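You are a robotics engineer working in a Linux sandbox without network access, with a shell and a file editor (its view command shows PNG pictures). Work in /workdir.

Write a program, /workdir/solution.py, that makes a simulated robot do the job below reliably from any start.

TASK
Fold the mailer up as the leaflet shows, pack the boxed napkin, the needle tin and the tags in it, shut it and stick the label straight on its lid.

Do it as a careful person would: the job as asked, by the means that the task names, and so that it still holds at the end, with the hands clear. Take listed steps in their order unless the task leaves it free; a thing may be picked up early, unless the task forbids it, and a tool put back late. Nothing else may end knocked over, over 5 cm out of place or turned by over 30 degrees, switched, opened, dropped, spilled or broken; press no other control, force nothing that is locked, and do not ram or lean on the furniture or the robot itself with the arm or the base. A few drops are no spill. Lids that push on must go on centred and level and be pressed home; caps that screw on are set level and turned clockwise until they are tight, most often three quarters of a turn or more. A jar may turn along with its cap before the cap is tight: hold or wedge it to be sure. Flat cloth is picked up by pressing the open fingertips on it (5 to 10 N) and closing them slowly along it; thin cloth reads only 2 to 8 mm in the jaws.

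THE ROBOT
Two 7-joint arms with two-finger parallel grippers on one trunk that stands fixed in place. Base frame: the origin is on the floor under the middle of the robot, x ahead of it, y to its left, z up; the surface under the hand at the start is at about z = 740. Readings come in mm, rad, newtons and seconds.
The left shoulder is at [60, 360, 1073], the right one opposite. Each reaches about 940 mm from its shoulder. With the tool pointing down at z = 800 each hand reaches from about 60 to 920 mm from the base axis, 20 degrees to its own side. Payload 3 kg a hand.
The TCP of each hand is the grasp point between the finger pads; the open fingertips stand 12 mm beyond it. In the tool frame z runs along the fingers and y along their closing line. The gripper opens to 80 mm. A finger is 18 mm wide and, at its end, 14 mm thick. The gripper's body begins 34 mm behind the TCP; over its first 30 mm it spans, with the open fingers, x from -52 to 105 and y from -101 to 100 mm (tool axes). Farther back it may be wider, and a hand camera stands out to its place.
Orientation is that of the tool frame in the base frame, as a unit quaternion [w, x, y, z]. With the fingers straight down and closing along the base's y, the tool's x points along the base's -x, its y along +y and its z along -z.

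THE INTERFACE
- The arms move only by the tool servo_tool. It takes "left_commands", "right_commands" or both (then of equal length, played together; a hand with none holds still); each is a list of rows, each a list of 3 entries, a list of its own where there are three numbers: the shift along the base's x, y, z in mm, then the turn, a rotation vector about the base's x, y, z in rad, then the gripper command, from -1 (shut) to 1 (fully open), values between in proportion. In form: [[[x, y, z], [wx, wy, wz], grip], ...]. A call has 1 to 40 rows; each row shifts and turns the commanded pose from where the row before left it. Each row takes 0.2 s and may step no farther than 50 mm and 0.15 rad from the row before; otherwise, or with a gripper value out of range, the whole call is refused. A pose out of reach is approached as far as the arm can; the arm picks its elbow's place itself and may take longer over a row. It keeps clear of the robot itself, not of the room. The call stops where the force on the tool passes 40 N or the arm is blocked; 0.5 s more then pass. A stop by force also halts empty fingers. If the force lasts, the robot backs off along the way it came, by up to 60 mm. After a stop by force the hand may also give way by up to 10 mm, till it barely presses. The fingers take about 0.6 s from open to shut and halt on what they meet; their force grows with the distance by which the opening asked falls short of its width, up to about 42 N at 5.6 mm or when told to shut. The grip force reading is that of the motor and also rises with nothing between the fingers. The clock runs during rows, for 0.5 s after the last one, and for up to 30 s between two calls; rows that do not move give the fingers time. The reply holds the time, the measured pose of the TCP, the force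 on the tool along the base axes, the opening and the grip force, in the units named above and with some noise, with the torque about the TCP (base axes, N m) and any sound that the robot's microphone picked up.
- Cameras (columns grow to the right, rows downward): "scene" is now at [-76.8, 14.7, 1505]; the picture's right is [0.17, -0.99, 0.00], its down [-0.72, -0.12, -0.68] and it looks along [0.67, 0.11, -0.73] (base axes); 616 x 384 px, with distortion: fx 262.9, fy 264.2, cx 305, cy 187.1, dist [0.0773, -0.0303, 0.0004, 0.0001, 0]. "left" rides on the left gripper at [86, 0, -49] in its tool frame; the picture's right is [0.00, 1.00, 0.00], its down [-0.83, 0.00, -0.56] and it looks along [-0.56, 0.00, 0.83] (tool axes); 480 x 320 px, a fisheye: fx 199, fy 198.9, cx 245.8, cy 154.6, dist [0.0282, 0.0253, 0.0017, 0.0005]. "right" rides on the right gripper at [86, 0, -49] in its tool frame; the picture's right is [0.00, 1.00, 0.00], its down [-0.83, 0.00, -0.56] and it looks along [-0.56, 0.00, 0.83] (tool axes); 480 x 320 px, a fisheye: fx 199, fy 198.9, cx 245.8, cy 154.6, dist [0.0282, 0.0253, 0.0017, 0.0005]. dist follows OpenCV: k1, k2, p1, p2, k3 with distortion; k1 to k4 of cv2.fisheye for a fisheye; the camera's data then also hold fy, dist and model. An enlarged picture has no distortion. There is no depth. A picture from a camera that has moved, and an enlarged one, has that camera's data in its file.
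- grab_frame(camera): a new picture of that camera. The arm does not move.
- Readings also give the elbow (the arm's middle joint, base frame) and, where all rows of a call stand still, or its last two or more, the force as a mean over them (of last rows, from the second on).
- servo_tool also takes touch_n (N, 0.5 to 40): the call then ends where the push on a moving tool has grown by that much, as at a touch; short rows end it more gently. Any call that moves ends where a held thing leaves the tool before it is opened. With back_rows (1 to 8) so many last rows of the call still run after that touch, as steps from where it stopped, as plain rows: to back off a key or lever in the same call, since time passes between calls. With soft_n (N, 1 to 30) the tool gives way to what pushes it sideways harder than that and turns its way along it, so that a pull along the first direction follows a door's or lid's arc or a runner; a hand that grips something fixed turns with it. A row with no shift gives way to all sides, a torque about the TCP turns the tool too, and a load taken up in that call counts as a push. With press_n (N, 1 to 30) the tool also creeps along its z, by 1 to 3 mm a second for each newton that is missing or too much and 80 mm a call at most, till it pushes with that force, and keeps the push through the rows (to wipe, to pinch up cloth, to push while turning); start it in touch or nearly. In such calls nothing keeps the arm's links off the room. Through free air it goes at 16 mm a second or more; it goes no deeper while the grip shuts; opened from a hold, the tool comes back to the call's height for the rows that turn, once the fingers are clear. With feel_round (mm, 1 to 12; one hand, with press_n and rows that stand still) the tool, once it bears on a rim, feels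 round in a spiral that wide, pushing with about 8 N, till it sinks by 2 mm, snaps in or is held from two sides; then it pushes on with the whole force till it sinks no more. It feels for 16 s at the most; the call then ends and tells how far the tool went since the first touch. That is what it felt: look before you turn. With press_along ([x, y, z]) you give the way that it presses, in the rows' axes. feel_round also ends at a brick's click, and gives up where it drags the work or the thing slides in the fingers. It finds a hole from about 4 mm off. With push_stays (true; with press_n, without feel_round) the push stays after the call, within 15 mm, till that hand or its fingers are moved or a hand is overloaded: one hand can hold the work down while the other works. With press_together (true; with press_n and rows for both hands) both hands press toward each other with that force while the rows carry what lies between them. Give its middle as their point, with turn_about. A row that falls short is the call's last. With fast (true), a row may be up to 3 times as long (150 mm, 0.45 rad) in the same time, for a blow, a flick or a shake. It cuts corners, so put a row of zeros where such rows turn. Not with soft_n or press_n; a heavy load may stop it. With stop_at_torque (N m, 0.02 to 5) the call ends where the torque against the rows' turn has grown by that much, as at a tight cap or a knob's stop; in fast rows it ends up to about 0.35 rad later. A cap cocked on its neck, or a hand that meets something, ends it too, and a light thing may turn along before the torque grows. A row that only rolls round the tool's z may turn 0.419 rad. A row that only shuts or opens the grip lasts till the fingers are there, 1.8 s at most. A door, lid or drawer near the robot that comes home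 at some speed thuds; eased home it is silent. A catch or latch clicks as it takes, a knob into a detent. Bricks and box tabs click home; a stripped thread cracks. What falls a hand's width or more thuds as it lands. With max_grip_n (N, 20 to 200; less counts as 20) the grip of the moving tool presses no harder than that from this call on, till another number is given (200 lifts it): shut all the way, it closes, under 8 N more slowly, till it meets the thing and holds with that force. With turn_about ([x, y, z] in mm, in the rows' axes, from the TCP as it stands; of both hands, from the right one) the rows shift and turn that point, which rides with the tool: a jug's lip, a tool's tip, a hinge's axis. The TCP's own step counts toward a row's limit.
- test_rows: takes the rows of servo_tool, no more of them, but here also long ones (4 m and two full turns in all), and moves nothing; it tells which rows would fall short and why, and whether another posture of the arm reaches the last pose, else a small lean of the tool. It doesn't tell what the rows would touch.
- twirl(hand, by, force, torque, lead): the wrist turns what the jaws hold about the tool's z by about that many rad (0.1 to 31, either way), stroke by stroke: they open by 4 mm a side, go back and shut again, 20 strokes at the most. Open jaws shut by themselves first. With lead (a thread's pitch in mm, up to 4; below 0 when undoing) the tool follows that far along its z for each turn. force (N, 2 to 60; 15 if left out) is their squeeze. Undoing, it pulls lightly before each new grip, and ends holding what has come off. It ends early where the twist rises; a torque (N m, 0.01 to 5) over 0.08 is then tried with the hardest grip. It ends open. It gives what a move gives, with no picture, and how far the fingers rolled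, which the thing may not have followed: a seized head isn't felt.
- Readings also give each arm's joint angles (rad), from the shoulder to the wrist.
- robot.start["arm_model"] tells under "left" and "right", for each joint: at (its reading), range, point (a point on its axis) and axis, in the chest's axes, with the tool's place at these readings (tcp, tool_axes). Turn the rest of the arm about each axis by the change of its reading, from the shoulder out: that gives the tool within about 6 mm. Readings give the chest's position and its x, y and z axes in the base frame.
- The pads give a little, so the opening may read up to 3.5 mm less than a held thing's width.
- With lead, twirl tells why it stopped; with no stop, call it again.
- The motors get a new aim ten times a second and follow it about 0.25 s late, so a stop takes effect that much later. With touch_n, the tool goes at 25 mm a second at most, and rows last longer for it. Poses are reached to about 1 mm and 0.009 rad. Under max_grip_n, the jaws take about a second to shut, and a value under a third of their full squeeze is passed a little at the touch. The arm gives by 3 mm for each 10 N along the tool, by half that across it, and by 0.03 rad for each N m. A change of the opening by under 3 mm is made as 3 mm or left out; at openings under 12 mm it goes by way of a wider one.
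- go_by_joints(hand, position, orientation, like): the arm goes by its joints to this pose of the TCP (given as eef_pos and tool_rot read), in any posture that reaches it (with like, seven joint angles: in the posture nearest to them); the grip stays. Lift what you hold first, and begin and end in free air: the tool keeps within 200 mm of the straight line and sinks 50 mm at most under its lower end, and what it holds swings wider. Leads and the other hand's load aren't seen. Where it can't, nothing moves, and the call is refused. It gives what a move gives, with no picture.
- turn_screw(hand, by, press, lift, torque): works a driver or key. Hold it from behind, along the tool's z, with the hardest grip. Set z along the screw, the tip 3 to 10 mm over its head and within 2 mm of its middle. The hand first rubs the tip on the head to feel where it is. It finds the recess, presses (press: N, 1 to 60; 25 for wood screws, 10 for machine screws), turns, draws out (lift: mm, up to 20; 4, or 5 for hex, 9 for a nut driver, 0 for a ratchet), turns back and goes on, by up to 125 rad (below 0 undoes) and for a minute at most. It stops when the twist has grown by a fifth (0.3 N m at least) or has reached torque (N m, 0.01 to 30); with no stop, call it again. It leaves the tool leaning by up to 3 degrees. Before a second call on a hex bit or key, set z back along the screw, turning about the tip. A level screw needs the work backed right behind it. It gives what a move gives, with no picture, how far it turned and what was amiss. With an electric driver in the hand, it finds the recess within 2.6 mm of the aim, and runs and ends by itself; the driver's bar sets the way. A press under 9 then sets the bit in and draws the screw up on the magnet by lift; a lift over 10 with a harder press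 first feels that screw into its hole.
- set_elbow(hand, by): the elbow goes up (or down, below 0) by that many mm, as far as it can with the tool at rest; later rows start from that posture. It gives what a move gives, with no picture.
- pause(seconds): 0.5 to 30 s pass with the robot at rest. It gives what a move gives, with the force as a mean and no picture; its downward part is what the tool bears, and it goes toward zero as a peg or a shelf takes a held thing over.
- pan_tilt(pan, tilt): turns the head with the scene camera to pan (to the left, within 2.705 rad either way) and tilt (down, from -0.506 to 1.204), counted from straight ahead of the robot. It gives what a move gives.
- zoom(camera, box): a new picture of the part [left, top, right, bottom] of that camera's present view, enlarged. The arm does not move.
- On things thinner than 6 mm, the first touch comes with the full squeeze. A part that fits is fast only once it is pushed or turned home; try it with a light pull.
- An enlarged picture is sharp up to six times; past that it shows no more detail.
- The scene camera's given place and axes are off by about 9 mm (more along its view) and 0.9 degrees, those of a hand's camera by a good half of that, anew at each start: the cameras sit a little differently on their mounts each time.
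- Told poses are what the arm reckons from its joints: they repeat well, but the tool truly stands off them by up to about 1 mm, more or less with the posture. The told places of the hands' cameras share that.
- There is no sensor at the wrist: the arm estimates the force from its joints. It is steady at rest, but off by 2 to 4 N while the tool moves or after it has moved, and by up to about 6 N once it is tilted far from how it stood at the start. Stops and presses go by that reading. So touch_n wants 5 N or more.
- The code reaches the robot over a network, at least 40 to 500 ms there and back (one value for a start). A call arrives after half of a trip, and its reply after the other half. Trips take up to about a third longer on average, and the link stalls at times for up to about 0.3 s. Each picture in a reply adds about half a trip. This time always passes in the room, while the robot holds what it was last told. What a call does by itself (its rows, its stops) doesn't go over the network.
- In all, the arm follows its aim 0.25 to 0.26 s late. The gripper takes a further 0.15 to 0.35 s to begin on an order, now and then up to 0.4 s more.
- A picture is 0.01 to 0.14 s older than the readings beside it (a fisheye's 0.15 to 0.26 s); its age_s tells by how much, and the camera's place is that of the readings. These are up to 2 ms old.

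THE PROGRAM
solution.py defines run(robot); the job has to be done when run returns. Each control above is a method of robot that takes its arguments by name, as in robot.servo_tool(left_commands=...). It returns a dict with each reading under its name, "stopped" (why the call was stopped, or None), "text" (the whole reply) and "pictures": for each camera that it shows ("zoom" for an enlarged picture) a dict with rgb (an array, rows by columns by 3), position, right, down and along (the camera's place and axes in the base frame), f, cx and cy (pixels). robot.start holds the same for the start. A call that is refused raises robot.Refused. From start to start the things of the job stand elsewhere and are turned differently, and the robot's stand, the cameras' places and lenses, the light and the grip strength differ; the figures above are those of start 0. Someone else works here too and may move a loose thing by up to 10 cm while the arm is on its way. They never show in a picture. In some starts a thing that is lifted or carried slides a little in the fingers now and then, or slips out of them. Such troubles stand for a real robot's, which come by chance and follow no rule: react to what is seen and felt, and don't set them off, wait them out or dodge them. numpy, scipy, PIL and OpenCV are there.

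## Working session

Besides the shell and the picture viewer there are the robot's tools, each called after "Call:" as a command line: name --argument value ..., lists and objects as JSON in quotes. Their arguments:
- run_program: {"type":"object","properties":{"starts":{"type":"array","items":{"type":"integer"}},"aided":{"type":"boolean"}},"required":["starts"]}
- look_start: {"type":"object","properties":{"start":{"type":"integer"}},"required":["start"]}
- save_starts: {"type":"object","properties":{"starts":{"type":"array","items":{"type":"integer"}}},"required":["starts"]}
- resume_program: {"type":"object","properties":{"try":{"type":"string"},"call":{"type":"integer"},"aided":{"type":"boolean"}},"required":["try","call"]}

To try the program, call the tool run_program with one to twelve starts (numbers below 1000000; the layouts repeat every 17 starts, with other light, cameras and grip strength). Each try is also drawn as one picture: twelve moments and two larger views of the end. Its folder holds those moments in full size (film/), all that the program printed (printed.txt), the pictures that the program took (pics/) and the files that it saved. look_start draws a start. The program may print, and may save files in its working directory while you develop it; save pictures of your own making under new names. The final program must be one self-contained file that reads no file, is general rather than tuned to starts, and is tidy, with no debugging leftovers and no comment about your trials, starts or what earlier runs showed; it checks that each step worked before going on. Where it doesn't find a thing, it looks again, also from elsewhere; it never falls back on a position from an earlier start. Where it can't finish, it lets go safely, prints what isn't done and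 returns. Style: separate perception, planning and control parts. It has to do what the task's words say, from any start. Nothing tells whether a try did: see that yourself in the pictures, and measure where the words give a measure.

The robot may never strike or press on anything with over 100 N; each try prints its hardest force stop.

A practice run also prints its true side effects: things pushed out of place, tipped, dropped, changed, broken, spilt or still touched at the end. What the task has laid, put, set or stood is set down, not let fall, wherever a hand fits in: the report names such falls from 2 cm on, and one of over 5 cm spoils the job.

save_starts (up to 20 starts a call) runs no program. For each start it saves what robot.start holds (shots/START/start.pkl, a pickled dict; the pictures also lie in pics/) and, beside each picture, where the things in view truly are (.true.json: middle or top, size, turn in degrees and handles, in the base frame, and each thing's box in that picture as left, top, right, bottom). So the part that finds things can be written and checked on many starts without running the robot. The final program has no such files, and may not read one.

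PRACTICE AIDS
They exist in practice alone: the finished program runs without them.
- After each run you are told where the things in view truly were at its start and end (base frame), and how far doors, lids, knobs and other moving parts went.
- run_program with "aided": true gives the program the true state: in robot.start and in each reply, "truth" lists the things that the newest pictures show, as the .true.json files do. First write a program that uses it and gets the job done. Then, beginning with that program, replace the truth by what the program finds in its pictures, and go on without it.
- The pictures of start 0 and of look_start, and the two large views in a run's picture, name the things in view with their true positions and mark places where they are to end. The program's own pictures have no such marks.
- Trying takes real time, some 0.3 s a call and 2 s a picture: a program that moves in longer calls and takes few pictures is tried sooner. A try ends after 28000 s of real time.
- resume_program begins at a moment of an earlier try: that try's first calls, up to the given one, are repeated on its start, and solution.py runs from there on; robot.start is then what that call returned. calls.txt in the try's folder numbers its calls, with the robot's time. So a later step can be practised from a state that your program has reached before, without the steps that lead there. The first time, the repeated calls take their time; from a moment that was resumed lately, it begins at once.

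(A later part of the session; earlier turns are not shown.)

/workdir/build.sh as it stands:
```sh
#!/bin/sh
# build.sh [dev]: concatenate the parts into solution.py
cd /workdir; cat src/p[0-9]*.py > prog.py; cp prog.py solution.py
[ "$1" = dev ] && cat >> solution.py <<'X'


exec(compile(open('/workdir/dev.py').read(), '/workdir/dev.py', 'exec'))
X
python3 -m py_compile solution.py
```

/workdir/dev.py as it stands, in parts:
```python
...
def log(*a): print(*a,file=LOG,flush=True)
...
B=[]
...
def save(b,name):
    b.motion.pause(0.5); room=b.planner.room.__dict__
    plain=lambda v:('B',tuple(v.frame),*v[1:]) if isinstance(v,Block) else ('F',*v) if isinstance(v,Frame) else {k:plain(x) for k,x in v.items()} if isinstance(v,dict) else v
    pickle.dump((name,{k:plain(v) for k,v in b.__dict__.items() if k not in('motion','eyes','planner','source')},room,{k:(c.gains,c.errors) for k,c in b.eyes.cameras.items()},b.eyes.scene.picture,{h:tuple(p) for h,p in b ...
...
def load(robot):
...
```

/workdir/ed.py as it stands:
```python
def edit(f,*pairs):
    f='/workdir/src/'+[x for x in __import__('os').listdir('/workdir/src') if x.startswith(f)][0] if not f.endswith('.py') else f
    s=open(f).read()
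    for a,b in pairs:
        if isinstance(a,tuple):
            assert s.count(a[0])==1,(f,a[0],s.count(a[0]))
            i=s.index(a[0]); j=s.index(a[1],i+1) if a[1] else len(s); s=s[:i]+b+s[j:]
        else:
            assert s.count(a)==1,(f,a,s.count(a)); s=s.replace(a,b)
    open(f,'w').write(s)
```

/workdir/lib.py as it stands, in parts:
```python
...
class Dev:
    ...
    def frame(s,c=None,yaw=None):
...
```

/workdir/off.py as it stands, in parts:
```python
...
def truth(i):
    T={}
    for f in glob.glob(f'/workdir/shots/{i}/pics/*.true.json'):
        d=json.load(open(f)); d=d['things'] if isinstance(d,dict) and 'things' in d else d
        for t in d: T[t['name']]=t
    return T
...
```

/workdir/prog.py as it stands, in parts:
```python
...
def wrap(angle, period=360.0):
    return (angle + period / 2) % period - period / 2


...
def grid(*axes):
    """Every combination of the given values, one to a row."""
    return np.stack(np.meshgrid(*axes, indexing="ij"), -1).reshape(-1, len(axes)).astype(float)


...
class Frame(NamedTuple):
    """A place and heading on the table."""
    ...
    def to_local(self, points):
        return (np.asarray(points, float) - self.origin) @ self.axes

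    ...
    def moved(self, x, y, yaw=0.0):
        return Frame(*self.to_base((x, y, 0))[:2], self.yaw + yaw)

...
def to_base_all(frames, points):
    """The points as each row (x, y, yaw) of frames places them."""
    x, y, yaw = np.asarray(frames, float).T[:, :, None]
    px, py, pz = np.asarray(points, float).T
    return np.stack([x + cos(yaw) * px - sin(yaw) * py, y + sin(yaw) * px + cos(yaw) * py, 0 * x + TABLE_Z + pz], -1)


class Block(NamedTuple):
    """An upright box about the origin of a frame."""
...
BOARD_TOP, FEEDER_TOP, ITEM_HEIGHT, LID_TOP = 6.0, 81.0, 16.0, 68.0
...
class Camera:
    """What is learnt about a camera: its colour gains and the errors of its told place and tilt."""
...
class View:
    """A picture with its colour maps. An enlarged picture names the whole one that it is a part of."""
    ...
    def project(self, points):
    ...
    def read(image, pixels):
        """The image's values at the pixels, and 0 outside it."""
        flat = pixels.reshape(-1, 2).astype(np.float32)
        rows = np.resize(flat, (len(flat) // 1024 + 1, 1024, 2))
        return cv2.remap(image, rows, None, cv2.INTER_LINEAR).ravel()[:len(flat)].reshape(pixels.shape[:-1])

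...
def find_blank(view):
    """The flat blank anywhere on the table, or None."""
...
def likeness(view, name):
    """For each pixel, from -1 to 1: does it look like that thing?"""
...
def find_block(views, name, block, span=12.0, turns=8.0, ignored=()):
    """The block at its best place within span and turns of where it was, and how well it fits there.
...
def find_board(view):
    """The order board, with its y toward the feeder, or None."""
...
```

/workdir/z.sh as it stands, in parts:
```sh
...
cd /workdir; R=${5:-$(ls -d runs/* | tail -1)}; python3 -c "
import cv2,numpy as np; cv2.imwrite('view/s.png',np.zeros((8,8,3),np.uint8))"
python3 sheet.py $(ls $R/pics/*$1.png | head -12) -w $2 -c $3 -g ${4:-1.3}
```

```bash
cd /workdir && sed -n '1,/^class Room/p' src/p2_perception.py; ls runs/109_start45/pics | head -20
```

```text
# =============================================================================
# Perception
# =============================================================================

TEAL, WOOD = 0.12, -0.065
WOOD_COLOUR = np.array([1.25, 1.0, 0.75])
MOUNT_SPREAD = np.array([6, 6, 10, 0.6, 0.6, 0.6])


class Camera:
    """What is learnt about a camera: its colour gains and the errors of its told place and tilt."""

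    def __init__(self, picture):
        self.gains, self.errors = np.ones(3), np.zeros(6)
        view = View(self, picture)
        pixels = view.project(grid(np.arange(480, 900, 10), np.arange(-550, 600, 10), [TABLE_Z]))
        colours = np.stack([view.read(channel, pixels) for channel in view.channels], -1)
        colours = colours[colours.sum(1) > 120]
        if len(colours) > 100:
            shares = colours / colours.mean(1, keepdims=True)
            warmth = shares[:, 0] - shares[:, 2]
            self.gains = WOOD_COLOUR / np.median(shares[warmth > np.percentile(warmth, 55)], 0)


class View:
    """A picture with its colour maps. An enlarged picture names the whole one that it is a part of."""

    def __init__(self, camera, picture, whole=None):
        self.camera, self.picture, self.place = camera, picture, np.array(picture["position"])
        self.axes = np.array([picture["right"], picture["down"], picture["along"]])
        self.carrier = self.axes if whole is None else whole.axes
        self.channels = red, green, blue = cv2.split((picture["rgb"] * camera.gains).astype(np.float32))
        self.shape = red.shape
        self.light = (red + green + blue) / 3
        self.cyan = (green + blue) / 2 - red
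        total = cv2.GaussianBlur(3 * self.light, (0, 0), 0.7) + 12
        self.teal = cv2.GaussianBlur(self.cyan, (0, 0), 0.7) / total
        self.yellow = cv2.GaussianBlur((red + green) / 2 - blue, (0, 0), 0.7) / total

    @property
    def position(self):
        return self.place + self.camera.errors[:3] @ self.carrier

    def onto(self, origin, axes):
        """The same picture, as if the plane with this origin and these axes were the table."""
        view = copy.copy(self)
        view.place = (self.place - origin) @ axes + BASE.origin
        view.axes, view.carrier = self.axes @ axes, self.carrier @ axes
        return view

    def project(self, points):
        tilt = turn(self.camera.errors[3:] @ self.carrier, 1.0)
        x, y, z = np.moveaxis((np.asarray(points, float) - self.position) @ (tilt @ self.axes.T), -1, 0)
        lens = self.picture
        if lens.get("model") == "fisheye":
            radius = np.maximum(np.hypot(x, y), 1e-9)
            angle = np.minimum(np.arctan2(radius, z), 1.7)
            scale = angle * np.polyval([*lens["dist"][3::-1], 1], angle ** 2) / radius
            a, b = x * scale, y * scale
        else:
            a, b = (np.clip(v / np.maximum(z, 1.0), -1.5, 1.5) for v in (x, y))
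            if lens.get("dist") is not None:
                k1, k2, p1, p2, k3 = lens["dist"]
                r2 = a * a + b * b
                scale = np.polyval([k3, k2, k1, 1], r2)
                a, b = (a * scale + 2 * p1 * a * b + p2 * (r2 + 2 * a * a),
                        b * scale + 2 * p2 * a * b + p1 * (r2 + 2 * b * b))
        return np.stack([a, b], -1) * (lens["f"], lens.get("fy", lens["f"])) + (lens["cx"], lens["cy"])

    def scale(self, points):
        """Pixels to a millimetre at the points."""
        return self.picture["f"] / np.linalg.norm(points - self.position, axis=-1)

    @staticmethod
    def read(image, pixels):
        """The image's values at the pixels, and 0 outside it."""
        flat = pixels.reshape(-1, 2).astype(np.float32)
        rows = np.resize(flat, (len(flat) // 1024 + 1, 1024, 2))
        return cv2.remap(image, rows, None, cv2.INTER_LINEAR).ravel()[:len(flat)].reshape(pixels.shape[:-1])

    def cover(self, polygons):
        """A mask of the pixels that polygons in space cover."""
        mask = np.zeros(self.shape, np.float32)
        for polygon in polygons:
            cv2.fillPoly(mask, [np.round(self.project(polygon) * 16).astype(np.int32)], 1.0, shift=4)
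        return mask

    def verdict(self, points):
        """1 where the card's colour shows at the points, -1 for the table's, else 0."""
        teal = self.read(self.teal, self.project(points))
        return (teal > TEAL) * 1.0 - (teal < WOOD)


class Outline:
    """The mailer's silhouette as one view ought to show it, matched with the edges that it does show."""

    def __init__(self, view, frame, folds, reach):
        mailer = Mailer(folds)
        faces = np.array([frame.to_base(mailer.rim(height=k * Mailer.CARD / 2)) for k in (-1, 1)])
        pixels = view.project(faces)
        middle = view.project(frame.to_base(mailer.rim()))
        ahead = mailer.points(Mailer.OWNER, Mailer.RIM + Mailer.OUTWARD[:, ::-1] * (1, -1))
        normal = unit(view.project(frame.to_base(ahead)) - middle)[:, ::-1] * (1, -1)
        outward = view.project(frame.to_base(mailer.rim(outside=1.0))) - middle
        normal *= np.sign((normal * outward).sum(1))[:, None]
        face = (pixels * normal).sum(-1).argmax(0)
        pixels = pixels[face, np.arange(len(face))]
        scale = view.scale(faces[0])
        cover = view.cover(rim[Mailer.OWNER == k] for rim in faces for k in range(len(Mailer.PANELS)))

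        def beside(image, steps):
            return view.read(image, pixels[:, None] + normal[:, None] * steps[..., None])

        margin = np.maximum(3.0, 3.5 * scale)[:, None]
        free = beside(cover, margin * (0.7, 1.5)).max(1) < 0.5
        inner, outer = beside(view.teal, margin * (-1, 1)).T
        self.wrong = free & ((inner < WOOD) & (beside(cover, -1.5 * margin)[:, 0] > 0.5) | (outer > TEAL))
        self.right = free & (inner > TEAL) & (outer < WOOD)

        span = int(reach * scale.max()) + 6
        steps = np.arange(-span, span + 1.0)[None]
        teal, cyan = beside(view.teal, steps), beside(view.cyan, steps)
        edge = ((teal[:, :-7] > TEAL) & (teal[:, 1:-6] > TEAL) & (teal[:, 6:-1] < WOOD) & (teal[:, 7:] < WOOD)
                & (cyan[:, 3:-4] + cyan[:, 3:-4] >= cyan[:, :-7] + cyan[:, 7:])
                & (cyan[:, 4:-3] + cyan[:, 4:-3] < cyan[:, :-7] + cyan[:, 7:]))
        first = np.where(edge, np.abs(steps[:, 3:-4] + 0.5), np.inf).argmin(1)
        window = np.take_along_axis(cyan, first[:, None] + np.arange(8), 1)
        high, low = window[:, :2].mean(1), window[:, 6:].mean(1)
        gap = steps[0, first] + 1.6 + (window[:, 2:6] - low[:, None]).sum(1) / np.maximum(high - low, 1.0)
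        self.found = free & edge.any(1) & (np.abs(gap) < reach * scale + 1.0)

        self.view, self.normal = view, normal[self.found]
        self.height = ((face - 0.5) * Mailer.CARD)[self.found]
        self.edge = ((pixels * normal).sum(1) + gap)[self.found]
        self.noise = np.hypot(0.35, 0.5 * scale[self.found])

    def errors(self, frame, mailer):
        points = mailer.points(Mailer.OWNER[self.found], Mailer.RIM[self.found], self.height)
        return ((self.view.project(frame.to_base(points)) * self.normal).sum(1) - self.edge) / self.noise


class Sighting(NamedTuple):
    """The mailer as it was seen: how many outline points agree, and the share that do not."""

    frame: Frame
    folds: dict
    support: int
    misfit: float

    @property
    def trusted(self):
        return self.support >= 25 and self.misfit < 0.2


def fit_mailer(views, frame, folds, loose=None, calibrate=(), reaches=(14, 9, 5, 3)):
    """Fit the mailer's place to the views, and with it the folds in loose (name: spread) and some cameras' errors."""
    loose = loose or {}
    prior = np.array([*frame, *(folds.get(name, 0.0) for name in loose), *np.zeros(6 * len(calibrate))])
    spread = np.array([8, 8, 3, *loose.values(), *np.tile(MOUNT_SPREAD, len(calibrate))])
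    guess = np.concatenate([prior[:3 + len(loose)], *(camera.errors for camera in calibrate)])

    def unpack(values):
        for camera, errors in zip(calibrate, values[3 + len(loose):].reshape(-1, 6)):
            camera.errors = errors
        return Frame(*values[:3]), {**folds, **dict(zip(loose, values[3:]))}

    def residuals(values, outlines, tolerance):
        place, angles = unpack(values)
        mailer = Mailer(angles)
        seen = np.concatenate([outline.errors(place, mailer) for outline in outlines])
        return np.concatenate([tolerance * np.arcsinh(seen / tolerance), (values - prior) / spread])

    for reach in reaches:
        outlines = [Outline(view, *unpack(guess), reach) for view in views]
        guess = least_squares(residuals, guess, args=(outlines, reach / 3), x_scale=spread, max_nfev=6).x
    place, angles = unpack(guess)
    outlines = [Outline(view, place, angles, reaches[-1]) for view in views]
    right, wrong = sum(o.right.sum() for o in outlines), sum(o.wrong.sum() for o in outlines)
    return Sighting(place, angles, right, wrong / max(right + wrong, 1))


def panels(frame, folds, outside=0.0):
    """The outlines of the mailer's panels in space."""
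    rim = frame.to_base(Mailer(folds).rim(outside))
    return [rim[Mailer.OWNER == k] for k in range(len(Mailer.PANELS))]


def agreement(views, frame, folds):
    """Pixels of card less pixels of table under the mailer's silhouette."""
    polygons = panels(frame, folds)
    return sum((view.cover(polygons) * ((view.teal > TEAL) * 1.0 - (view.teal < WOOD))).sum() for view in views)


def search_mailer(views, folds, frames):
    """The row of frames that best puts the mailer's outline between teal and table."""
    mailer = Mailer(folds)
    inside, outside = mailer.rim(outside=-9.0)[::4], mailer.rim(outside=12.0)[::2]
    score = np.zeros(len(frames))
    for view in views:
        typical = Frame(*np.median(frames, 0))
        cover = view.cover(panels(typical, folds))
        around = outside[view.read(cover, view.project(typical.to_base(outside))) < 0.5]
        for part in np.array_split(np.arange(len(frames)), len(frames) // 2000 + 1):
            score[part] += view.verdict(to_base_all(frames[part], inside)).mean(1)
            score[part] -= view.verdict(to_base_all(frames[part], around)).sum(1) / max(len(around), 1)
    return Frame(*frames[score.argmax()])


def find_blank(view):
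    """The flat blank anywhere on the table, or None."""
    cells = grid(np.arange(250, 1050, 10), np.arange(-600, 750, 10), [TABLE_Z])
    teal = (view.verdict(cells) > 0).reshape(80, -1).astype(np.uint8)
    count, _, stats, centres = cv2.connectedComponentsWithStats(cv2.erode(teal, np.ones((5, 5))))
    if count < 2:
        return None
    column, row = centres[1 + stats[1:, cv2.CC_STAT_AREA].argmax()]
    near = np.arange(-108, 109, 12)
    coarse = search_mailer([view], {}, grid(250 + 10 * row + near, -600 + 10 * column + near, np.arange(-180, 180, 6)))
    sighting = fit_mailer([view], coarse, {}, reaches=(25, 18, 12, 8))
    return sighting.frame if sighting.support >= 60 and sighting.misfit < 0.35 else None


def likeness(view, name):
    """For each pixel, from -1 to 1: does it look like that thing?"""
    wood = view.light[(view.teal < WOOD) & (view.yellow > 0.08)]
    light = view.light / (np.percentile(wood, 70) if len(wood) > 200 else np.percentile(view.light, 80))
    pale = [(0.06 - view.yellow) / 0.03, (view.teal + 0.07) / 0.03]
    signs = {"board": [(view.teal + 0.04) / 0.04],
             "feeder": [(0.5 - light) / 0.1, (0.1 - view.teal) / 0.03, (0.03 - view.yellow) / 0.03],
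             "tags": [(view.yellow - 0.175) / 0.035],
             "needle tin": [(view.teal - 0.105) / 0.04],
             "boxed napkin": [(0.014 - view.teal) / 0.02, (light - 0.5) / 0.1, *pale],
             "label": [(0.07 - view.teal) / 0.05, (light - 0.72) / 0.25, *pale]}[name]
    return np.clip(np.min(signs, 0), -1, 1).astype(np.float32)


def block_scores(view, image, block, frames, bands):
    """For each row of frames, from -1 to 1: how well the block's silhouette fits the image."""
    rim, outward = block.rim(max(block.length / 10, 2 * bands[0]))
    edge = to_base_all(frames, np.column_stack([rim, np.full(len(rim), block.top)]))
    out = to_base_all(frames, np.column_stack([rim + outward, np.full(len(rim), block.top)])) - edge
    edge[..., 2] -= (((view.position - edge) * out).sum(-1) > 0) * (block.top - block.bottom)
    pixels = view.project(edge)
    across = view.project(edge + out) - pixels
    steps = [view.read(image, pixels - band * across) - view.read(image, pixels + band * across) for band in bands]
    return np.mean(steps, (0, 2)) / 2


def find_block(views, name, block, span=12.0, turns=8.0, ignored=()):
    """The block at its best place within span and turns of where it was, and how well it fits there.

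    What shows within the ignored polygons is taken for something else. Of the tin, only the lid is coloured.
    """
    images = [np.minimum(likeness(view, name), 1 - 2 * view.cover(ignored)) for view in views]
    bottom, block = block.bottom, block._replace(bottom=block.top - 2) if name == "needle tin" else block
    step = min(block.width / 6, max(span / 4, 1.5))
    while True:
        turn_step = np.degrees(step / (0.5 * max(block.length, block.width)))
        shifts = step * np.arange(-np.ceil(span / step), np.ceil(span / step) + 1)
        frames = block.frame + grid(shifts, shifts, np.linspace(-turns, turns, 1 + 2 * round(turns / turn_step)))
        bands = (max(1.0, step), max(2.5, 2 * step))
        scores = np.concatenate([np.mean([block_scores(view, image, block, part, bands)
                                          for view, image in zip(views, images)], 0)
                                 for part in np.array_split(frames, len(frames) // 4000 + 1)])
        block = block._replace(frame=Frame(*frames[scores.argmax()]))
        if step < 0.6:
            scores = [block_scores(view, image, block, [block.frame], (3.0, 5.0)) for view, image in zip(views, images)]
            return block._replace(bottom=bottom), np.mean(scores)
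        span, turns, step = 1.5 * step, min(turns, 1.5 * turn_step), step / 2.5


def find_board(view):
    """The order board, with its y toward the feeder, or None."""
    frames = grid(np.arange(380, 900, 14), np.arange(-450, 60, 14), np.arange(-180, 180, 10))
    patches = (("feeder", 1, grid((-44, 44), (52, 95, 140), [FEEDER_TOP])),
               ("feeder", 1, grid((-20, 20), (108, 140), [FEEDER_TOP])),
               ("label", 1, grid((-12, 12), (28, 50, 72), [FEEDER_TOP])),
               ("board", 1, grid((-80, 0, 80), (-145, -90), [BOARD_TOP])),
               ("board", -1, grid((-115, 115), (-170, -100), [0])))
    scores = sum(sign * view.read(likeness(view, name), view.project(to_base_all(frames, points))).mean(1)
                 for name, sign, points in patches)
    board = Block(Frame(*frames[scores.argmax()]), 190.0, 320.0, 0.0, BOARD_TOP)
    board, score = find_block([view], "board", board, span=24, turns=12)
    return board if scores.max() > 2.5 and score > 0.4 else None


class Room:
000_left.json
000_left.png
000_right.json
000_right.png
000_scene.json
000_scene.png
005_scene.json
005_scene.png
008_scene.json
008_scene.png
011_scene.json
011_scene.png
014_scene.json
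014_scene.png
017_scene.json
017_scene.png
020_scene.json
020_scene.png
023_scene.json
023_scene.png
```

```bash
cd /workdir && cat > pk.py <<'E'
import pickle
def pics(run):
    out=[]; f=open(f'/workdir/runs/{run}/pics.pkl','rb')
    while True:
        try: out.append(pickle.load(f))
        except Exception: break
    return (out[:-1],out[-1]) if isinstance(out[-1],dict) else (out,None)
E
cat > x2.py <<'E'
from prog import *
from pk import pics
import PIL.Image as Im
P,c=pics('109_start45'); print(len(P),c)
ims=[]
for k in range(3):
    p=P[k][2]['scene']; cam=Camera(p); cam.gains=c['scene'][0]; v=View(cam,p)
    print(find_blank(v),find_board(v))
    frames = grid(np.arange(380, 900, 14), np.arange(-450, 60, 14), np.arange(-180, 180, 10))
    patches = (("feeder", 1, grid((-44, 44), (52, 95, 140), [FEEDER_TOP])),("feeder", 1, grid((-20, 20), (108, 140), [FEEDER_TOP])),("label", 1, grid((-12, 12), (28, 50, 72), [FEEDER_TOP])),("board", 1, grid((-80, 0, 80), (-145, -90), [BOARD_TOP])),("board", -1, grid((-115, 115), (-170, -100), [0])))
    S=np.array([sign * v.read(likeness(v, name), v.project(to_base_all(frames, points))).mean(1) for name, sign, points in patches]); i=S.sum(0).argmax(); print(frames[i],S[:,i],S.sum(0).max())
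    print(find_block([v],'board',Block(Frame(*frames[i]),190.,320.,0.,BOARD_TOP),span=24,turns=12))
    if k==0: ims=[p['rgb']]+[np.repeat(((likeness(v,n)+1)*127).astype(np.uint8)[...,None],3,2) for n in('board','feeder','label')]
Im.fromarray(np.vstack([np.hstack(ims[:2]),np.hstack(ims[2:])])).save('view/s.png')
E
python3 x2.py
```

```text
12 {'scene': (array([1.01695244, 0.99370945, 0.98061581]), array([0., 0., 0., 0., 0., 0.])), 'left': (array([1.02337159, 0.98637031, 0.98096602]), array([0., 0., 0., 0., 0., 0.])), 'right': (array([1.00938035, 0.98792296, 1.00048208]), array([0., 0., 0., 0., 0., 0.]))}
Frame(x=np.float64(538.0267712452037), y=np.float64(90.3124286234022), yaw=np.float64(-58.90491762803139)) None
[ 688. -296.   60.] [0.40910065 0.8457111  0.8692902  0.28153133 0.92653   ] 3.3321633
(Block(frame=Frame(x=np.float64(660.448), y=np.float64(-294.89599999999996), yaw=np.float64(74.64276783004091)), length=190.0, width=320.0, bottom=0.0, top=6.0), np.float32(0.179219))
Frame(x=np.float64(533.4939525930876), y=np.float64(93.77301708470043), yaw=np.float64(-58.970391342030105)) None
[ 688. -296.   60.] [0.45581993 0.9115373  0.8181918  0.29401597 0.75910413] 3.238669
(Block(frame=Frame(x=np.float64(677.4399999999999), y=np.float64(-292.64000000000004), yaw=np.float64(70.64457751952217)), length=190.0, width=320.0, bottom=0.0, top=6.0), np.float32(0.13541192))
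Frame(x=np.float64(531.452793333909), y=np.float64(99.62015055879607), yaw=np.float64(-59.185737971636385)) None
[ 688. -296.   60.] [0.5911626  0.9561445  0.6282032  0.07873309 0.6221112 ] 2.8763547
(Block(frame=Frame(x=np.float64(675.424), y=np.float64(-288.608), yaw=np.float64(71.48433798438226)), length=190.0, width=320.0, bottom=0.0, top=6.0), np.float32(0.12285258))
```

View /workdir/view/s.png

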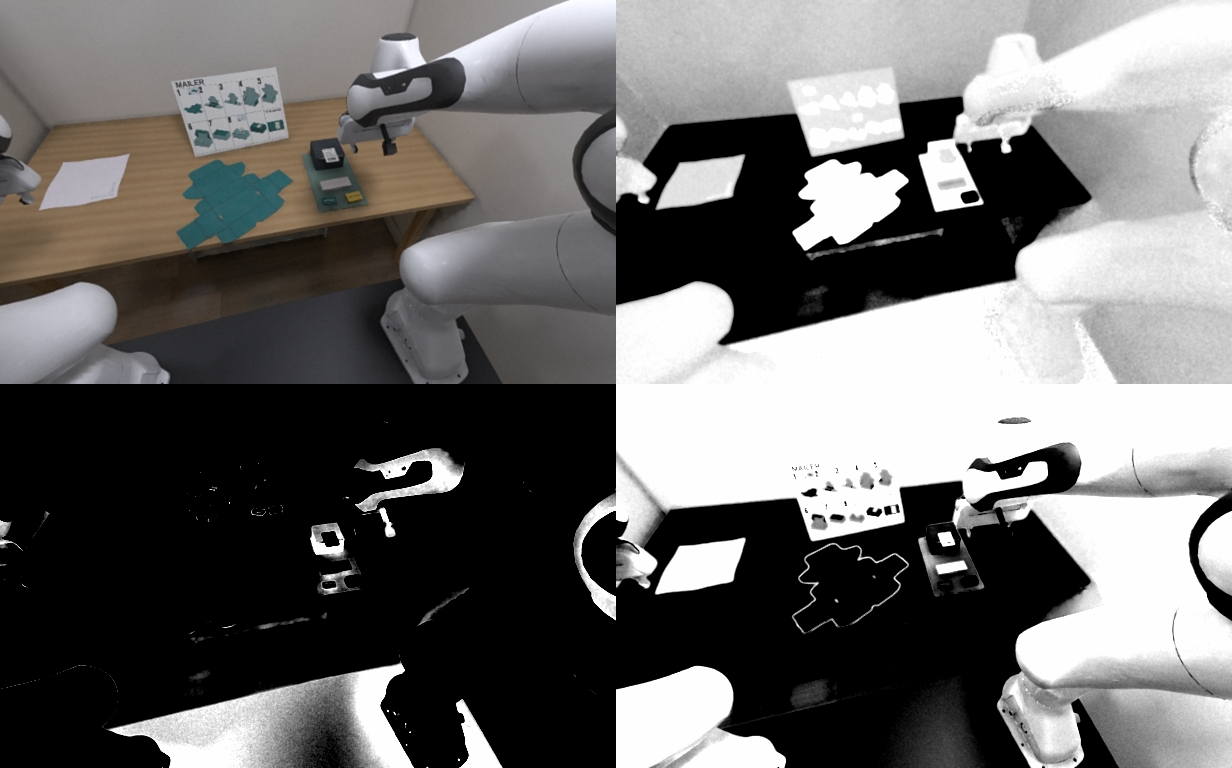

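```bash
cd /workdir && python3 - <<'E'
from ed import edit
edit('p2',(('''    frames = grid(np.arange(380, 900, 14), np.arange(-450, 60, 14), np.arange(-180, 180, 10))''','''

class Room:'''),'''    patches = [(likeness(view, name), sign, points) for name, sign, points in (
        ("feeder", 1, grid((-44, 44), (52, 95, 140), [FEEDER_TOP])),
        ("feeder", 1, grid((-20, 20), (108, 140), [FEEDER_TOP])),
        ("label", 1, grid((-12, 12), (28, 50, 72), [FEEDER_TOP])),
        ("board", 1, grid((-80, 0, 80), (-145, -90), [BOARD_TOP])),
        ("board", -1, grid((-115, 115), (-170, -100), [0])))]

    def pattern(frames):
        return sum(sign * view.read(image, view.project(to_base_all(frames, points))).mean(1)
                   for image, sign, points in patches)

    options = []
    for yaw in range(-180, 180, 30):
        frames = grid(np.arange(380, 900, 12), np.arange(-500, 100, 12), (yaw - 10, yaw, yaw + 10))
        board = Block(Frame(*frames[pattern(frames).argmax()]), 190.0, 320.0, 0.0, BOARD_TOP)
        board, outline = find_block([view], "board", board, span=24, turns=12)
        inside = pattern(board.frame + grid((-10, -5, 0, 5, 10), (-10, -5, 0, 5, 10), [0])).max()
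        if inside > 2.0 and outline > 0.4:
            options.append((inside + 4 * outline, board))
    return max(options, key=lambda option: option[0])[1] if options else None
'''))
E
./build.sh dev; cat > x2.py <<'E'
from prog import *
import glob,json,time,PIL.Image as Im,re
import prog
from off import truth
res=[]
for d in sorted(glob.glob('runs/*_start*')):
    n=int(d.split('start')[1]); 
    f=sorted(glob.glob(d+'/pics/00[1-9]_scene.json'))
    if not f or int(d[5:8])<85 or open(d+'/log.txt').readline().startswith('state'): continue
    def load(f):
        p=json.load(open(f)); p['rgb']=np.array(Im.open(f[:-5]+'.png').convert('RGB')); return p
    T=truth(n%17); b=next((T[k] for k in ('order board','label','label feeder') if k in T),None)
    p0=load(d+'/pics/000_scene.json'); p=load(f[0]); v=View(Camera(p0),p); t=time.time(); B=find_board(v); bl=find_blank(v)
    bf=Frame(*b['centre'][:2],b['yaw']).moved(0,{'order board':0,'label':-50,'label feeder':-96}[b['name']]) if b else B.frame
    print(d[5:],None if B is None else (np.round(bf.to_local(B.frame.origin)[:2]).tolist(),round(wrap(B.frame.yaw-bf.yaw))),bl is not None,'%.1f'%(time.time()-t),end=' | ')
E
python3 x2.py
```

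```text
088_start0 ([-20.0, -20.0], -2) True 0.8 | 088_start10 ([-12.0, -4.0], 1) True 0.8 | 089_start0 ([-20.0, -20.0], -2) True 0.8 | 089_start10 ([-12.0, -4.0], 1) True 0.8 | 095_start0 ([-20.0, -20.0], -2) True 0.8 | 095_start10 ([-12.0, -4.0], 1) True 0.8 | 095_start9 ([10.0, -9.0], 0) True 0.8 | 098_start0 ([-20.0, -20.0], -2) True 0.8 | 098_start14 ([12.0, -9.0], 1) True 0.8 | 098_start2 ([10.0, 11.0], 0) True 0.8 | 098_start3 ([2.0, -8.0], 1) True 0.8 | 099_start17 ([-13.0, -31.0], -1) True 0.8 | 099_start18 ([8.0, 18.0], 0) True 0.8 | 099_start25 ([12.0, -6.0], 0) True 0.8 | 099_start26 ([19.0, 6.0], 1) True 0.8 | 106_start18 ([8.0, 18.0], 0) True 0.8 | 106_start20 ([9.0, -16.0], 0) True 0.8 | 106_start21 ([-0.0, -5.0], 0) True 0.8 | 106_start25 ([12.0, -6.0], 0) True 0.8 | 106_start26 ([19.0, 6.0], 1) True 0.8 | 106_start31 ([10.0, -7.0], -1) True 0.9 | 109_start39 ([-1.0, -5.0], 0) True 0.8 | 109_start40 ([-14.0, -12.0], 0) True 0.9 | 109_start41 None True 0.8 | 109_start42 ([-9.0, 32.0], -1) True 0.9 | 109_start43 ([12.0, -27.0], 1) True 0.8 | 109_start44 ([-18.0, 15.0], 0) True 0.8 | 109_start45 ([-15.0, -2.0], 0) True 0.8 | 109_start46 ([-31.0, 1.0], -1) True 0.8 | 109_start47 ([33.0, 1.0], 0) True 0.7 | 109_start48 ([10.0, -11.0], 0) True 0.8 | 109_start49 ([11.0, -16.0], 1) True 0.8 | 109_start50 ([-18.0, 9.0], 1) True 0.8 | 
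```

```bash
cd /workdir && awk '/==== begin right_ears/{p=1} p' runs/109_start41/log.txt | grep -v '^  swing' | sed -e 's/  */ /g' -e 's/lo90 lt7. li10. lfe90 lbe90 //' | awk '/==== begin left_ears/{q=1} /==== begin right_side/{q=0} !q' | head -100 | cut -c1-175
```

```text
==== begin right_ears
 hover:1591 t628 l at(-120,149,177) lag(0,-1,1) F(2,-2,-3) w40 r at(17,-148,181) lag(-1,-2,1) F(2,1,2) w44 | F89.7 B74 L-90 T67 li86 lfe-18 lbe-12 lw90 rfe-18 rw103
 hover:1598 t637 l at(-159,0,175) lag(0,0,0) F(1,0,-1) w50 | F89.7 B74 L-90 T67 lt5 li86 lfe-18 lbe-12 lw90
 SEE see:1663 1 (562,207,-31) sup 161 mis 0.03 err[-1.6 2.6] yaw-0.7 li117/86 lw88/90 T66/67 F86/90 B73/74 L-89/-90 lfe-1/-18 lbe-14/-12
 SEE see:1666 2 (560,210,-32) sup 314 mis 0.02 err[1.6 0.9] yaw-0.2 li91/86 lw98/90 T65/67 F89/90 B76/74 L-92/-90 lfe-17/-18 lbe-10/-12
 approach:1606 t641 l at(-159,0,106) lag(0,0,0) F(2,-2,-2) w50 | F89.7 B74 L-90 T67 lt5 li86 lfe-18 lbe-12 lw90
 SEE see:1663 1 (563,208,-32) sup 146 mis 0.01 err[-1.7 1. ] yaw-0.3 li90/86 lw83/90 T64/67 F95/90 B72/74 L-87/-90 lfe-1/-18 lbe-14/-12
 approach:1608 t644 l at(-160,0,81) lag(0,0,0) F(1,-3,0) w50 | F89.7 B74 L-90 T67 lt5 li86 lfe-18 lbe-12 lw90
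 take_hold:1820 t645 l at(-160,0,36) lag(-1,0,0) F(2,-2,1) w50 | F89.7 B74 L-90 T67 lt5 li86 lfe-18 lbe-12 lw90
 pinch:1776 t647 l at(-160,0,36) lag(-1,0,0) F(2,-2,0) w3 | F89.6 B74 L-90 T67 lt5 li85 lfe-18 lbe-12 lw90
 slide:1814 t651 l at(-179,51,36) lag(0,0,0) F(2,-3,0) w3 | F89.4 B74 L-88 T67 lt5 li85 lfe-18 lbe-12 lw90
 _ears:1979 t653 l at(-166,0,34) lag(0,0,3) F(5,-4,8) w3 | F89.4 B74 L-88 T67 lo-2 li79 lfe-18 lbe-12 lw90
 _ears:1981 t657 r at(117,63,132) lag(0,-1,0) F(0,0,0) w76 | L-88 lo-2 li79 lfe-18 lbe-12 ri86 rbe-12 rw103
 SEE see:1663 1 (508,204,-63) sup 175 mis 0.00 err[0.1 2.6] yaw-0.2 li81/79 ri87/86 rw96/103 L-88/-88 lfe-20/-18 lbe-22/-12 rbe-10/-12
 _ears:1986 t660 r at(117,63,143) lag(0,0,0) F(1,2,0) w76 | lo-2 li78 lfe-18 lbe-12 lw90 ri86 rbe-12 rw103
 _ears:1987 t662 r at(117,63,33) lag(0,0,1) F(1,1,-2) w76 | lo-2 li78 lfe-18 lbe-12 rt4 ri86 rbe-12 rw103
 _ears:1988 t665 r at(116,22,33) lag(-1,0,1) F(1,1,0) w62 | lo-2 li79 lfe-18 lbe-12 rt4 ri86 rfe-18
 _ears:1989 t670 r at(55,19,39) lag(0,-1,0) F(-1,1,1) w62 | F89.4 B89.3 li79 lfe-18 lbe-12 rfe-18 rbe88
 _ears:1990 t675 r at(24,45,38) lag(0,-1,0) F(1,0,0) w62 | F89.4 B59 L-88 li78 lfe-18 lbe-12 rbe147 rw92
 _ears:1992 t684 r at(55,19,40) lag(0,-1,0) F(-2,1,0) w62 | F89.4 B64 li78 lfe-18 lbe-12 rfe-18 rbe90
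 _ears:1993 t686 r at(55,19,150) lag(0,-1,0) F(2,0,0) w62 | F89.4 B64 li78 lfe-18 lbe-12 rfe-18 rbe87 rw92
 _ears:1985 t695 r at(34,-31,110) lag(-1,-1,0) F(-1,0,1) w32 | F72 B64 li78 lfe-18 lbe-12 rfe-16 rbe87
 _ears:1986 t698 r at(117,-64,143) lag(0,-1,1) F(0,1,0) w76 | li78 lfe-18 lbe-12 lw90 ri86 rfe-16 rbe87
 _ears:1987 t700 r at(117,-64,33) lag(0,-1,1) F(0,1,1) w76 | li78 lfe-18 lbe-12 rt4 ri86 rfe-16 rbe87
 _ears:1988 t703 r at(117,-47,33) lag(0,-2,1) F(-1,0,-2) w16 | li78 lfe-18 lbe-12 rt4 ri86 rfe-7 rbe87
 _ears:1989 t707 r at(70,-20,40) lag(0,-1,1) F(0,0,-1) w33 | F92.6 li79 lfe-18 lbe-12 ro-2 ri86 rfe86 rbe87
 _ears:1990 t713 r at(44,-46,38) lag(5,0,0) F(10,-1,2) w35 | F92.9 li96 lfe-18 lbe-9 ro-2 ri86 rfe96 rbe87
 _ears:1992 t722 r at(70,-20,40) lag(0,0,0) F(1,0,0) w33 | F89.8 li80 lfe-18 lbe-9 ro-2 ri86 rfe85 rbe87
 _ears:1993 t724 r at(71,-20,150) lag(0,-1,0) F(1,2,-1) w32 | F88.7 lo-4 li80 lfe-18 lbe-9 lw90 ri86 rfe56 rbe86
 _ears:1996 t726 l at(-159,1,36) lag(1,1,0) F(1,-1,-2) w3 | F88.7 lt5 li87 lfe-18 lbe-9 lw90 ri86 rfe56 rbe86
 let_go:1781 t727 l at(-159,0,36) lag(1,0,0) F(1,-1,-1) w40 | F88.7 lt5 li87 lfe-18 lbe-9 lw90 ri86 rfe56 rbe86
 let_go:1782 t729 l at(-160,1,81) lag(0,0,0) F(1,-1,-4) w40 | F88.7 lt5 li87 lfe-18 lbe-9 lw90 ri86 rfe56 rbe86
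 confirm:1729 t731 l at(-159,0,176) lag(0,0,0) F(2,-1,-2) w40 r at(71,-20,175) lag(0,-1,0) F(-1,2,1) w32 | F88.7 lt5 li87 lfe-18 lbe-9 ri86 rfe56 rbe86 rw92
 LIKE confirm:1732 right front ear [92] true 56 {'92': 0, '-25': -322}
 LIKE confirm:1732 right back ear [92] true 86 {'92': 0, '-25': -1121}
== right_ears t734.0 r1453 m187 (508,204,-63) F88.7 lt5 li87 lfe-18 lbe-9 ri86 rfe56 rbe86 rw92 
==== begin right_side
 hover:1591 t970 l at(-166,6,175) lag(1,0,0) F(3,-2,0) w26 r at(152,-53,180) lag(-1,0,-1) F(0,2,1) w40 | lw90 rt3 ri87 rfe55 rbe86
 hover:1598 t976 r at(161,22,175) lag(0,0,0) F(-2,0,-1) w50 l at(-81,-68,187) lag(0,0,0) F(2,1,0) w50 | F90.8 lo90 lt78 li101 lfe90 rt3 ri87 rfe55 rbe86 rw92
 SEE see:1663 2 (527,208,-90) sup 318 mis 0.03 err[0.3 1.8] yaw0.0 ri91/87 rw94/92 rfe90/55 rbe91/86
 approach:1606 t980 r at(160,22,123) lag(0,0,0) F(-2,0,-1) w50 l at(-81,-68,119) lag(0,0,0) F(1,2,-2) w50 | F90.8 lo90 lt78 li101 lfe90 rt3 ri87 rfe55 rbe86 rw92
 SEE see:1663 2 (527,208,-90) sup 278 mis 0.01 err[0.2 1.9] yaw0.1 ri90/87 rw95/92 rfe92/55 rbe91/86
 approach:1608 t984 r at(160,22,97) lag(-1,0,0) F(0,0,0) w50 l at(-81,-68,94) lag(1,0,0) F(3,-1,1) w50 | F90.8 lo90 lt78 li101 lfe90 rt3 ri87 rfe55 rbe86
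 _side:2086 t985 l at(-48,-59,45) lag(0,0,0) F(3,1,1) w50 | F90.8 rt3 ri87 rfe55 rbe86
 _side:2087 t987 l at(-48,-51,46) lag(0,0,0) F(1,-1,0) w3 | F90.5 rt3 ri87 rfe55 rbe86
 pinch:1776 t989 l at(-48,-51,46) lag(0,0,0) F(2,-2,0) w3 | F90.5 rt3 ri87 rfe55 rbe86
 _side:2089 t990 l at(-48,-51,46) lag(0,0,3) F(1,-2,5) w3 | F90.8 rt3 ri87 rfe55 rbe86
 _raise_wall:2017 t992 r at(161,22,37) lag(0,0,0) F(-1,0,0) w50 | F90.8 lo90 lt78 li101 lfe90 rt3 ri87 rfe55 rbe86
 pinch:1776 t995 r at(161,22,38) lag(0,0,0) F(-1,0,0) w3 | F90.8 lo90 lt78 li101 lfe90 rt3 ri86 rfe55 rbe86
 _raise_wall:2019 t998 r at(154,23,74) lag(5,1,-2) F(8,5,-4) w4 | F89.7 lo90 lt78 li101 lfe90 ro6 rt9 ri74 rfe56 rbe86
 _raise_wall:2020 t1002 r at(119,28,106) lag(11,6,1) F(21,9,2) w19 | F86 lo90 lt78 li101 lfe89 ro13 rt16 ri66 rfe58 rbe86
 _raise_wall:2023 t1013 r at(133,24,97) lag(3,2,1) F(6,3,1) w7 | F87.8 lo90 lt78 li101 lfe90 ro14 rt8 ri74 rfe68 rbe86
 _raise_wall:2024 t1016 r at(131,22,146) lag(0,0,1) F(-1,0,-1) w40 | F90.1 B88.5 rt6 ri84 rbe86
 _roll_in:2034 t1019 r at(210,6,99) lag(0,0,0) F(0,2,0) w63 | F90.2 B88.5 ro6 rt6 ri84
 _roll_in:2035 t1025 r at(77,6,78) lag(0,0,0) F(0,2,0) w63 | F90.3 lo90 lt78 li101 lfe90 ro6 rt8 ri124 rfe60 rbe86
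 _roll_in:2036 t1028 r at(67,6,30) lag(0,0,1) F(1,0,2) w46 | F87.9 lo90 lt78 li102 lfe90 ro4 rt10 ri150 rfe78 rbe86
 _roll_in:2038 t1030 r at(82,6,30) lag(-1,0,1) F(0,2,0) w15 | F88.2 lo90 lt78 li102 lfe90 ro2 rt10 ri150 rfe78 rbe86
 _lock:2073 t1032 l at(-48,-53,43) lag(0,0,0) F(0,1,-3) w3 | F88.2 lo90 lt78 li102 lfe90 ro3 rt10 ri150 rfe78 rbe86
 _press_tab:2044 t1034 r at(83,5,31) lag(-3,-1,2) F(-2,-3,1) w4 | F87.6 lo90 lt78 li102 lfe90 ro5 rt10 ri150 rfe79 rbe83
 _press_tab:2045 t1036 r at(83,5,31) lag(-2,-1,2) F(0,2,0) w5 | F88.0 lo90 lt78 li102 lfe90 ro3 rt10 ri150 rfe78 rbe80
 _press_tab:2048 t1037 r at(83,5,32) lag(-2,-1,2) F(0,2,1) w7 | F88.0 lo90 lt78 li102 lfe90 rt10 ri149 rfe76 rbe80
 _press_tab:2051 t1039 r at(85,6,26) lag(-1,0,2) F(-4,0,1) w8 | F88.3 lo90 lt78 li102 lfe90 rt10 ri153 rfe78 rbe78
 _press_tab:2051 t1040 r at(85,6,23) lag(-1,0,2) F(-3,-1,3) w8 | F88.4 lo90 lt78 li102 lfe90 rt10 ri155 rfe78 rbe78
 _press_tab:2051 t1042 r at(85,6,21) lag(-2,0,3) F(-2,-1,4) w8 | F88.5 lo90 lt78 li102 lfe90 rt12 ri155 rfe79 rbe79
 _press_tab:2051 t1043 r at(84,6,20) lag(-2,0,4) F(-3,-1,5) w8 | F88.4 lo90 lt78 li102 lfe90 rt14 ri155 rfe80 rbe80
 _press_tab:2051 t1045 r at(84,6,17) lag(-2,0,4) F(-6,0,5) w8 | F88.3 lo90 lt78 li102 lfe90 rt17 ri154 rfe80 rbe80
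 _press_tab:2051 t1046 r at(84,6,15) lag(-2,0,5) F(-5,0,6) w8 | F88.3 lo90 lt78 li102 lfe90 rt19 ri154 rfe81 rbe81
 _press_tab:2051 t1047 r at(84,6,12) lag(-3,0,4) F(-2,-3,6) w8 | F88.3 lo90 lt78 li102 lfe90 rt22 ri154 rfe81 rbe81
 _press_tab:2051 t1048 r at(84,6,12) lag(-3,0,6) F(-1,-4,10) w8 | F88.3 lo90 lt78 li102 lfe90 rt22 ri154 rfe81 rbe81
 _press_tab:2053 t1054 r at(85,5,24) lag(-1,-1,0) F(-3,1,-3) w8 | F89.0 lo90 lt78 li102 lfe90 ro2 rt17 ri154 rfe81 rbe81
 _lock:2073 t1056 l at(-47,-55,43) lag(1,1,0) F(3,3,-3) w3 | F89.0 lo90 lt78 li102 lfe90 ro2 rt16 ri154 rfe80 rbe80
 _press_tab:2044 t1058 r at(82,5,29) lag(-3,-1,0) F(-5,-2,-1) w3 | F88.9 lo90 lt78 li102 lfe90 ro5 rt15 ri153 rfe81 rbe85
 _press_tab:2045 t1060 r at(82,5,30) lag(-3,-1,0) F(-1,1,0) w5 | F89.0 lo90 lt78 li102 lfe90 ro3 rt14 ri152 rfe80 rbe82
 _press_tab:2048 t1061 r at(83,5,30) lag(-3,-1,0) F(0,1,0) w7 | F89.0 lo90 lt78 li102 lfe90 ro3 rt14 ri151 rfe80 rbe82
 _press_tab:2051 t1063 r at(85,6,25) lag(-1,0,1) F(-3,0,0) w8 | F88.2 lo90 lt78 li102 lfe90 rt14 ri150 rfe78 rbe78
 _press_tab:2051 t1065 r at(85,6,23) lag(-2,0,2) F(-3,1,4) w8 | F88.1 lo90 lt78 li102 lfe90 rt14 ri152 rfe79 rbe79
 _press_tab:2051 t1066 r at(84,6,21) lag(-2,0,3) F(-1,-2,6) w8 | F87.9 lo90 lt78 li102 lfe90 rt14 ri154 rfe80 rbe80
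 _press_tab:2051 t1067 r at(84,6,19) lag(-2,0,4) F(-2,-1,6) w8 | F87.8 lo90 lt78 li102 lfe90 rt15 ri154 rfe80 rbe80
 _press_tab:2051 t1069 r at(84,6,17) lag(-3,0,5) F(-3,-2,6) w8 | F87.8 lo90 lt78 li102 lfe90 rt18 ri154 rfe80 rbe80
 _press_tab:2051 t1070 r at(83,6,15) lag(-3,0,4) F(-3,-1,7) w7 | F87.8 lo90 lt78 li102 lfe90 rt20 ri154 rfe81 rbe81
 _press_tab:2051 t1071 r at(83,6,14) lag(-3,0,6) F(-3,-1,9) w7 | F87.7 lo90 lt78 li102 lfe90 rt21 ri154 rfe81 rbe81
 _press_tab:2051 t1072 r at(83,6,13) lag(-3,0,7) F(-1,-2,13) w7 | F87.7 lo90 lt78 li102 lfe90 rt21 ri154 rfe81 rbe81
 _press_tab:2053 t1079 r at(84,6,23) lag(-1,0,-1) F(-2,0,-2) w8 | F88.4 lo90 lt78 li102 lfe90 rt17 ri154 rfe81 rbe81
 _lock:2073 t1080 l at(-48,-52,43) lag(0,0,0) F(4,0,-2) w3 | F88.5 lo90 lt78 li102 lfe90 ro2 rt15 ri154 rfe80 rbe80
 _press_tab:2044 t1082 r at(83,5,30) lag(-3,-1,1) F(-2,-1,-2) w3 | F88.4 lo90 lt78 li102 lfe90 ro4 rt15 ri152 rfe80 rbe85
 _press_tab:2045 t1085 r at(83,6,31) lag(-2,0,2) F(-3,0,0) w4 | F88.0 lo90 lt77 li102 lfe90 ro3 rt14 ri149 rfe79 rbe81
 _press_tab:2048 t1086 r at(84,6,30) lag(-1,0,1) F(0,3,0) w8 | F88.0 lo90 lt77 li102 lfe90 rt14 ri149 rfe78 rbe79
 _press_tab:2051 t1088 r at(85,6,25) lag(-1,0,1) F(-3,0,0) w8 | F88.1 lo90 lt77 li102 lfe90 rt14 ri151 rfe79 rbe79
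 _press_tab:2051 t1090 r at(85,6,23) lag(-1,0,1) F(-2,-1,0) w8 | F88.0 lo90 lt77 li102 lfe90 rt14 ri152 rfe79 rbe79
 _press_tab:2051 t1091 r at(85,6,21) lag(-2,0,2) F(-3,-1,2) w8 | F88.0 lo90 lt77 li102 lfe90 rt14 ri154 rfe80 rbe80
 _press_tab:2051 t1092 r at(85,6,18) lag(-2,0,3) F(-3,-1,2) w8 | F88.1 lo90 lt77 li102 lfe90 rt16 ri154 rfe80 rbe80
 _press_tab:2051 t1094 r at(84,6,15) lag(-3,0,3) F(-4,0,4) w8 | F88.0 lo90 lt77 li102 lfe90 rt20 ri154 rfe81 rbe81
 _press_tab:2051 t1095 r at(84,6,13) lag(-2,0,3) F(-3,0,5) w8 | F87.9 lo90 lt77 li102 lfe90 rt22 ri154 rfe81 rbe81
 _press_tab:2051 t1096 r at(84,6,12) lag(-2,0,4) F(-3,0,8) w8 | F87.9 lo90 lt77 li102 lfe90 rt22 ri154 rfe81 rbe81
 _press_tab:2051 t1097 r at(83,6,12) lag(-3,0,6) F(-2,-1,10) w8 | F87.9 lo90 lt77 li102 lfe90 rt22 ri154 rfe81 rbe81
 _press_tab:2053 t1104 r at(84,6,24) lag(-1,0,0) F(-1,2,-1) w8 | F89.1 lo90 lt77 li102 lfe90 ro2 rt16 ri153 rfe80 rbe80
 _side:2101 t1106 r at(86,6,104) lag(-1,0,0) F(1,2,0) w26 | F88.9 ri93 rfe56 rbe80 rw95
 let_go:1781 t1108 l at(-48,-52,43) lag(0,0,0) F(2,2,-3) w40 | F88.9 ri93 rfe56 rbe80 rw95
 let_go:1782 t1110 l at(-73,-51,81) lag(0,0,0) F(2,0,-3) w40 | F88.9 ri93 rfe56 rbe80 rw95
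 TROUBLE ('the tab has not clicked',) ['perform:2425', 'right_side:2114', '_side:2104'] F88.9 B88.5 L-89 T66 lw90 ro2 rt16 ri93 rfe56 rbe80 rw95
```

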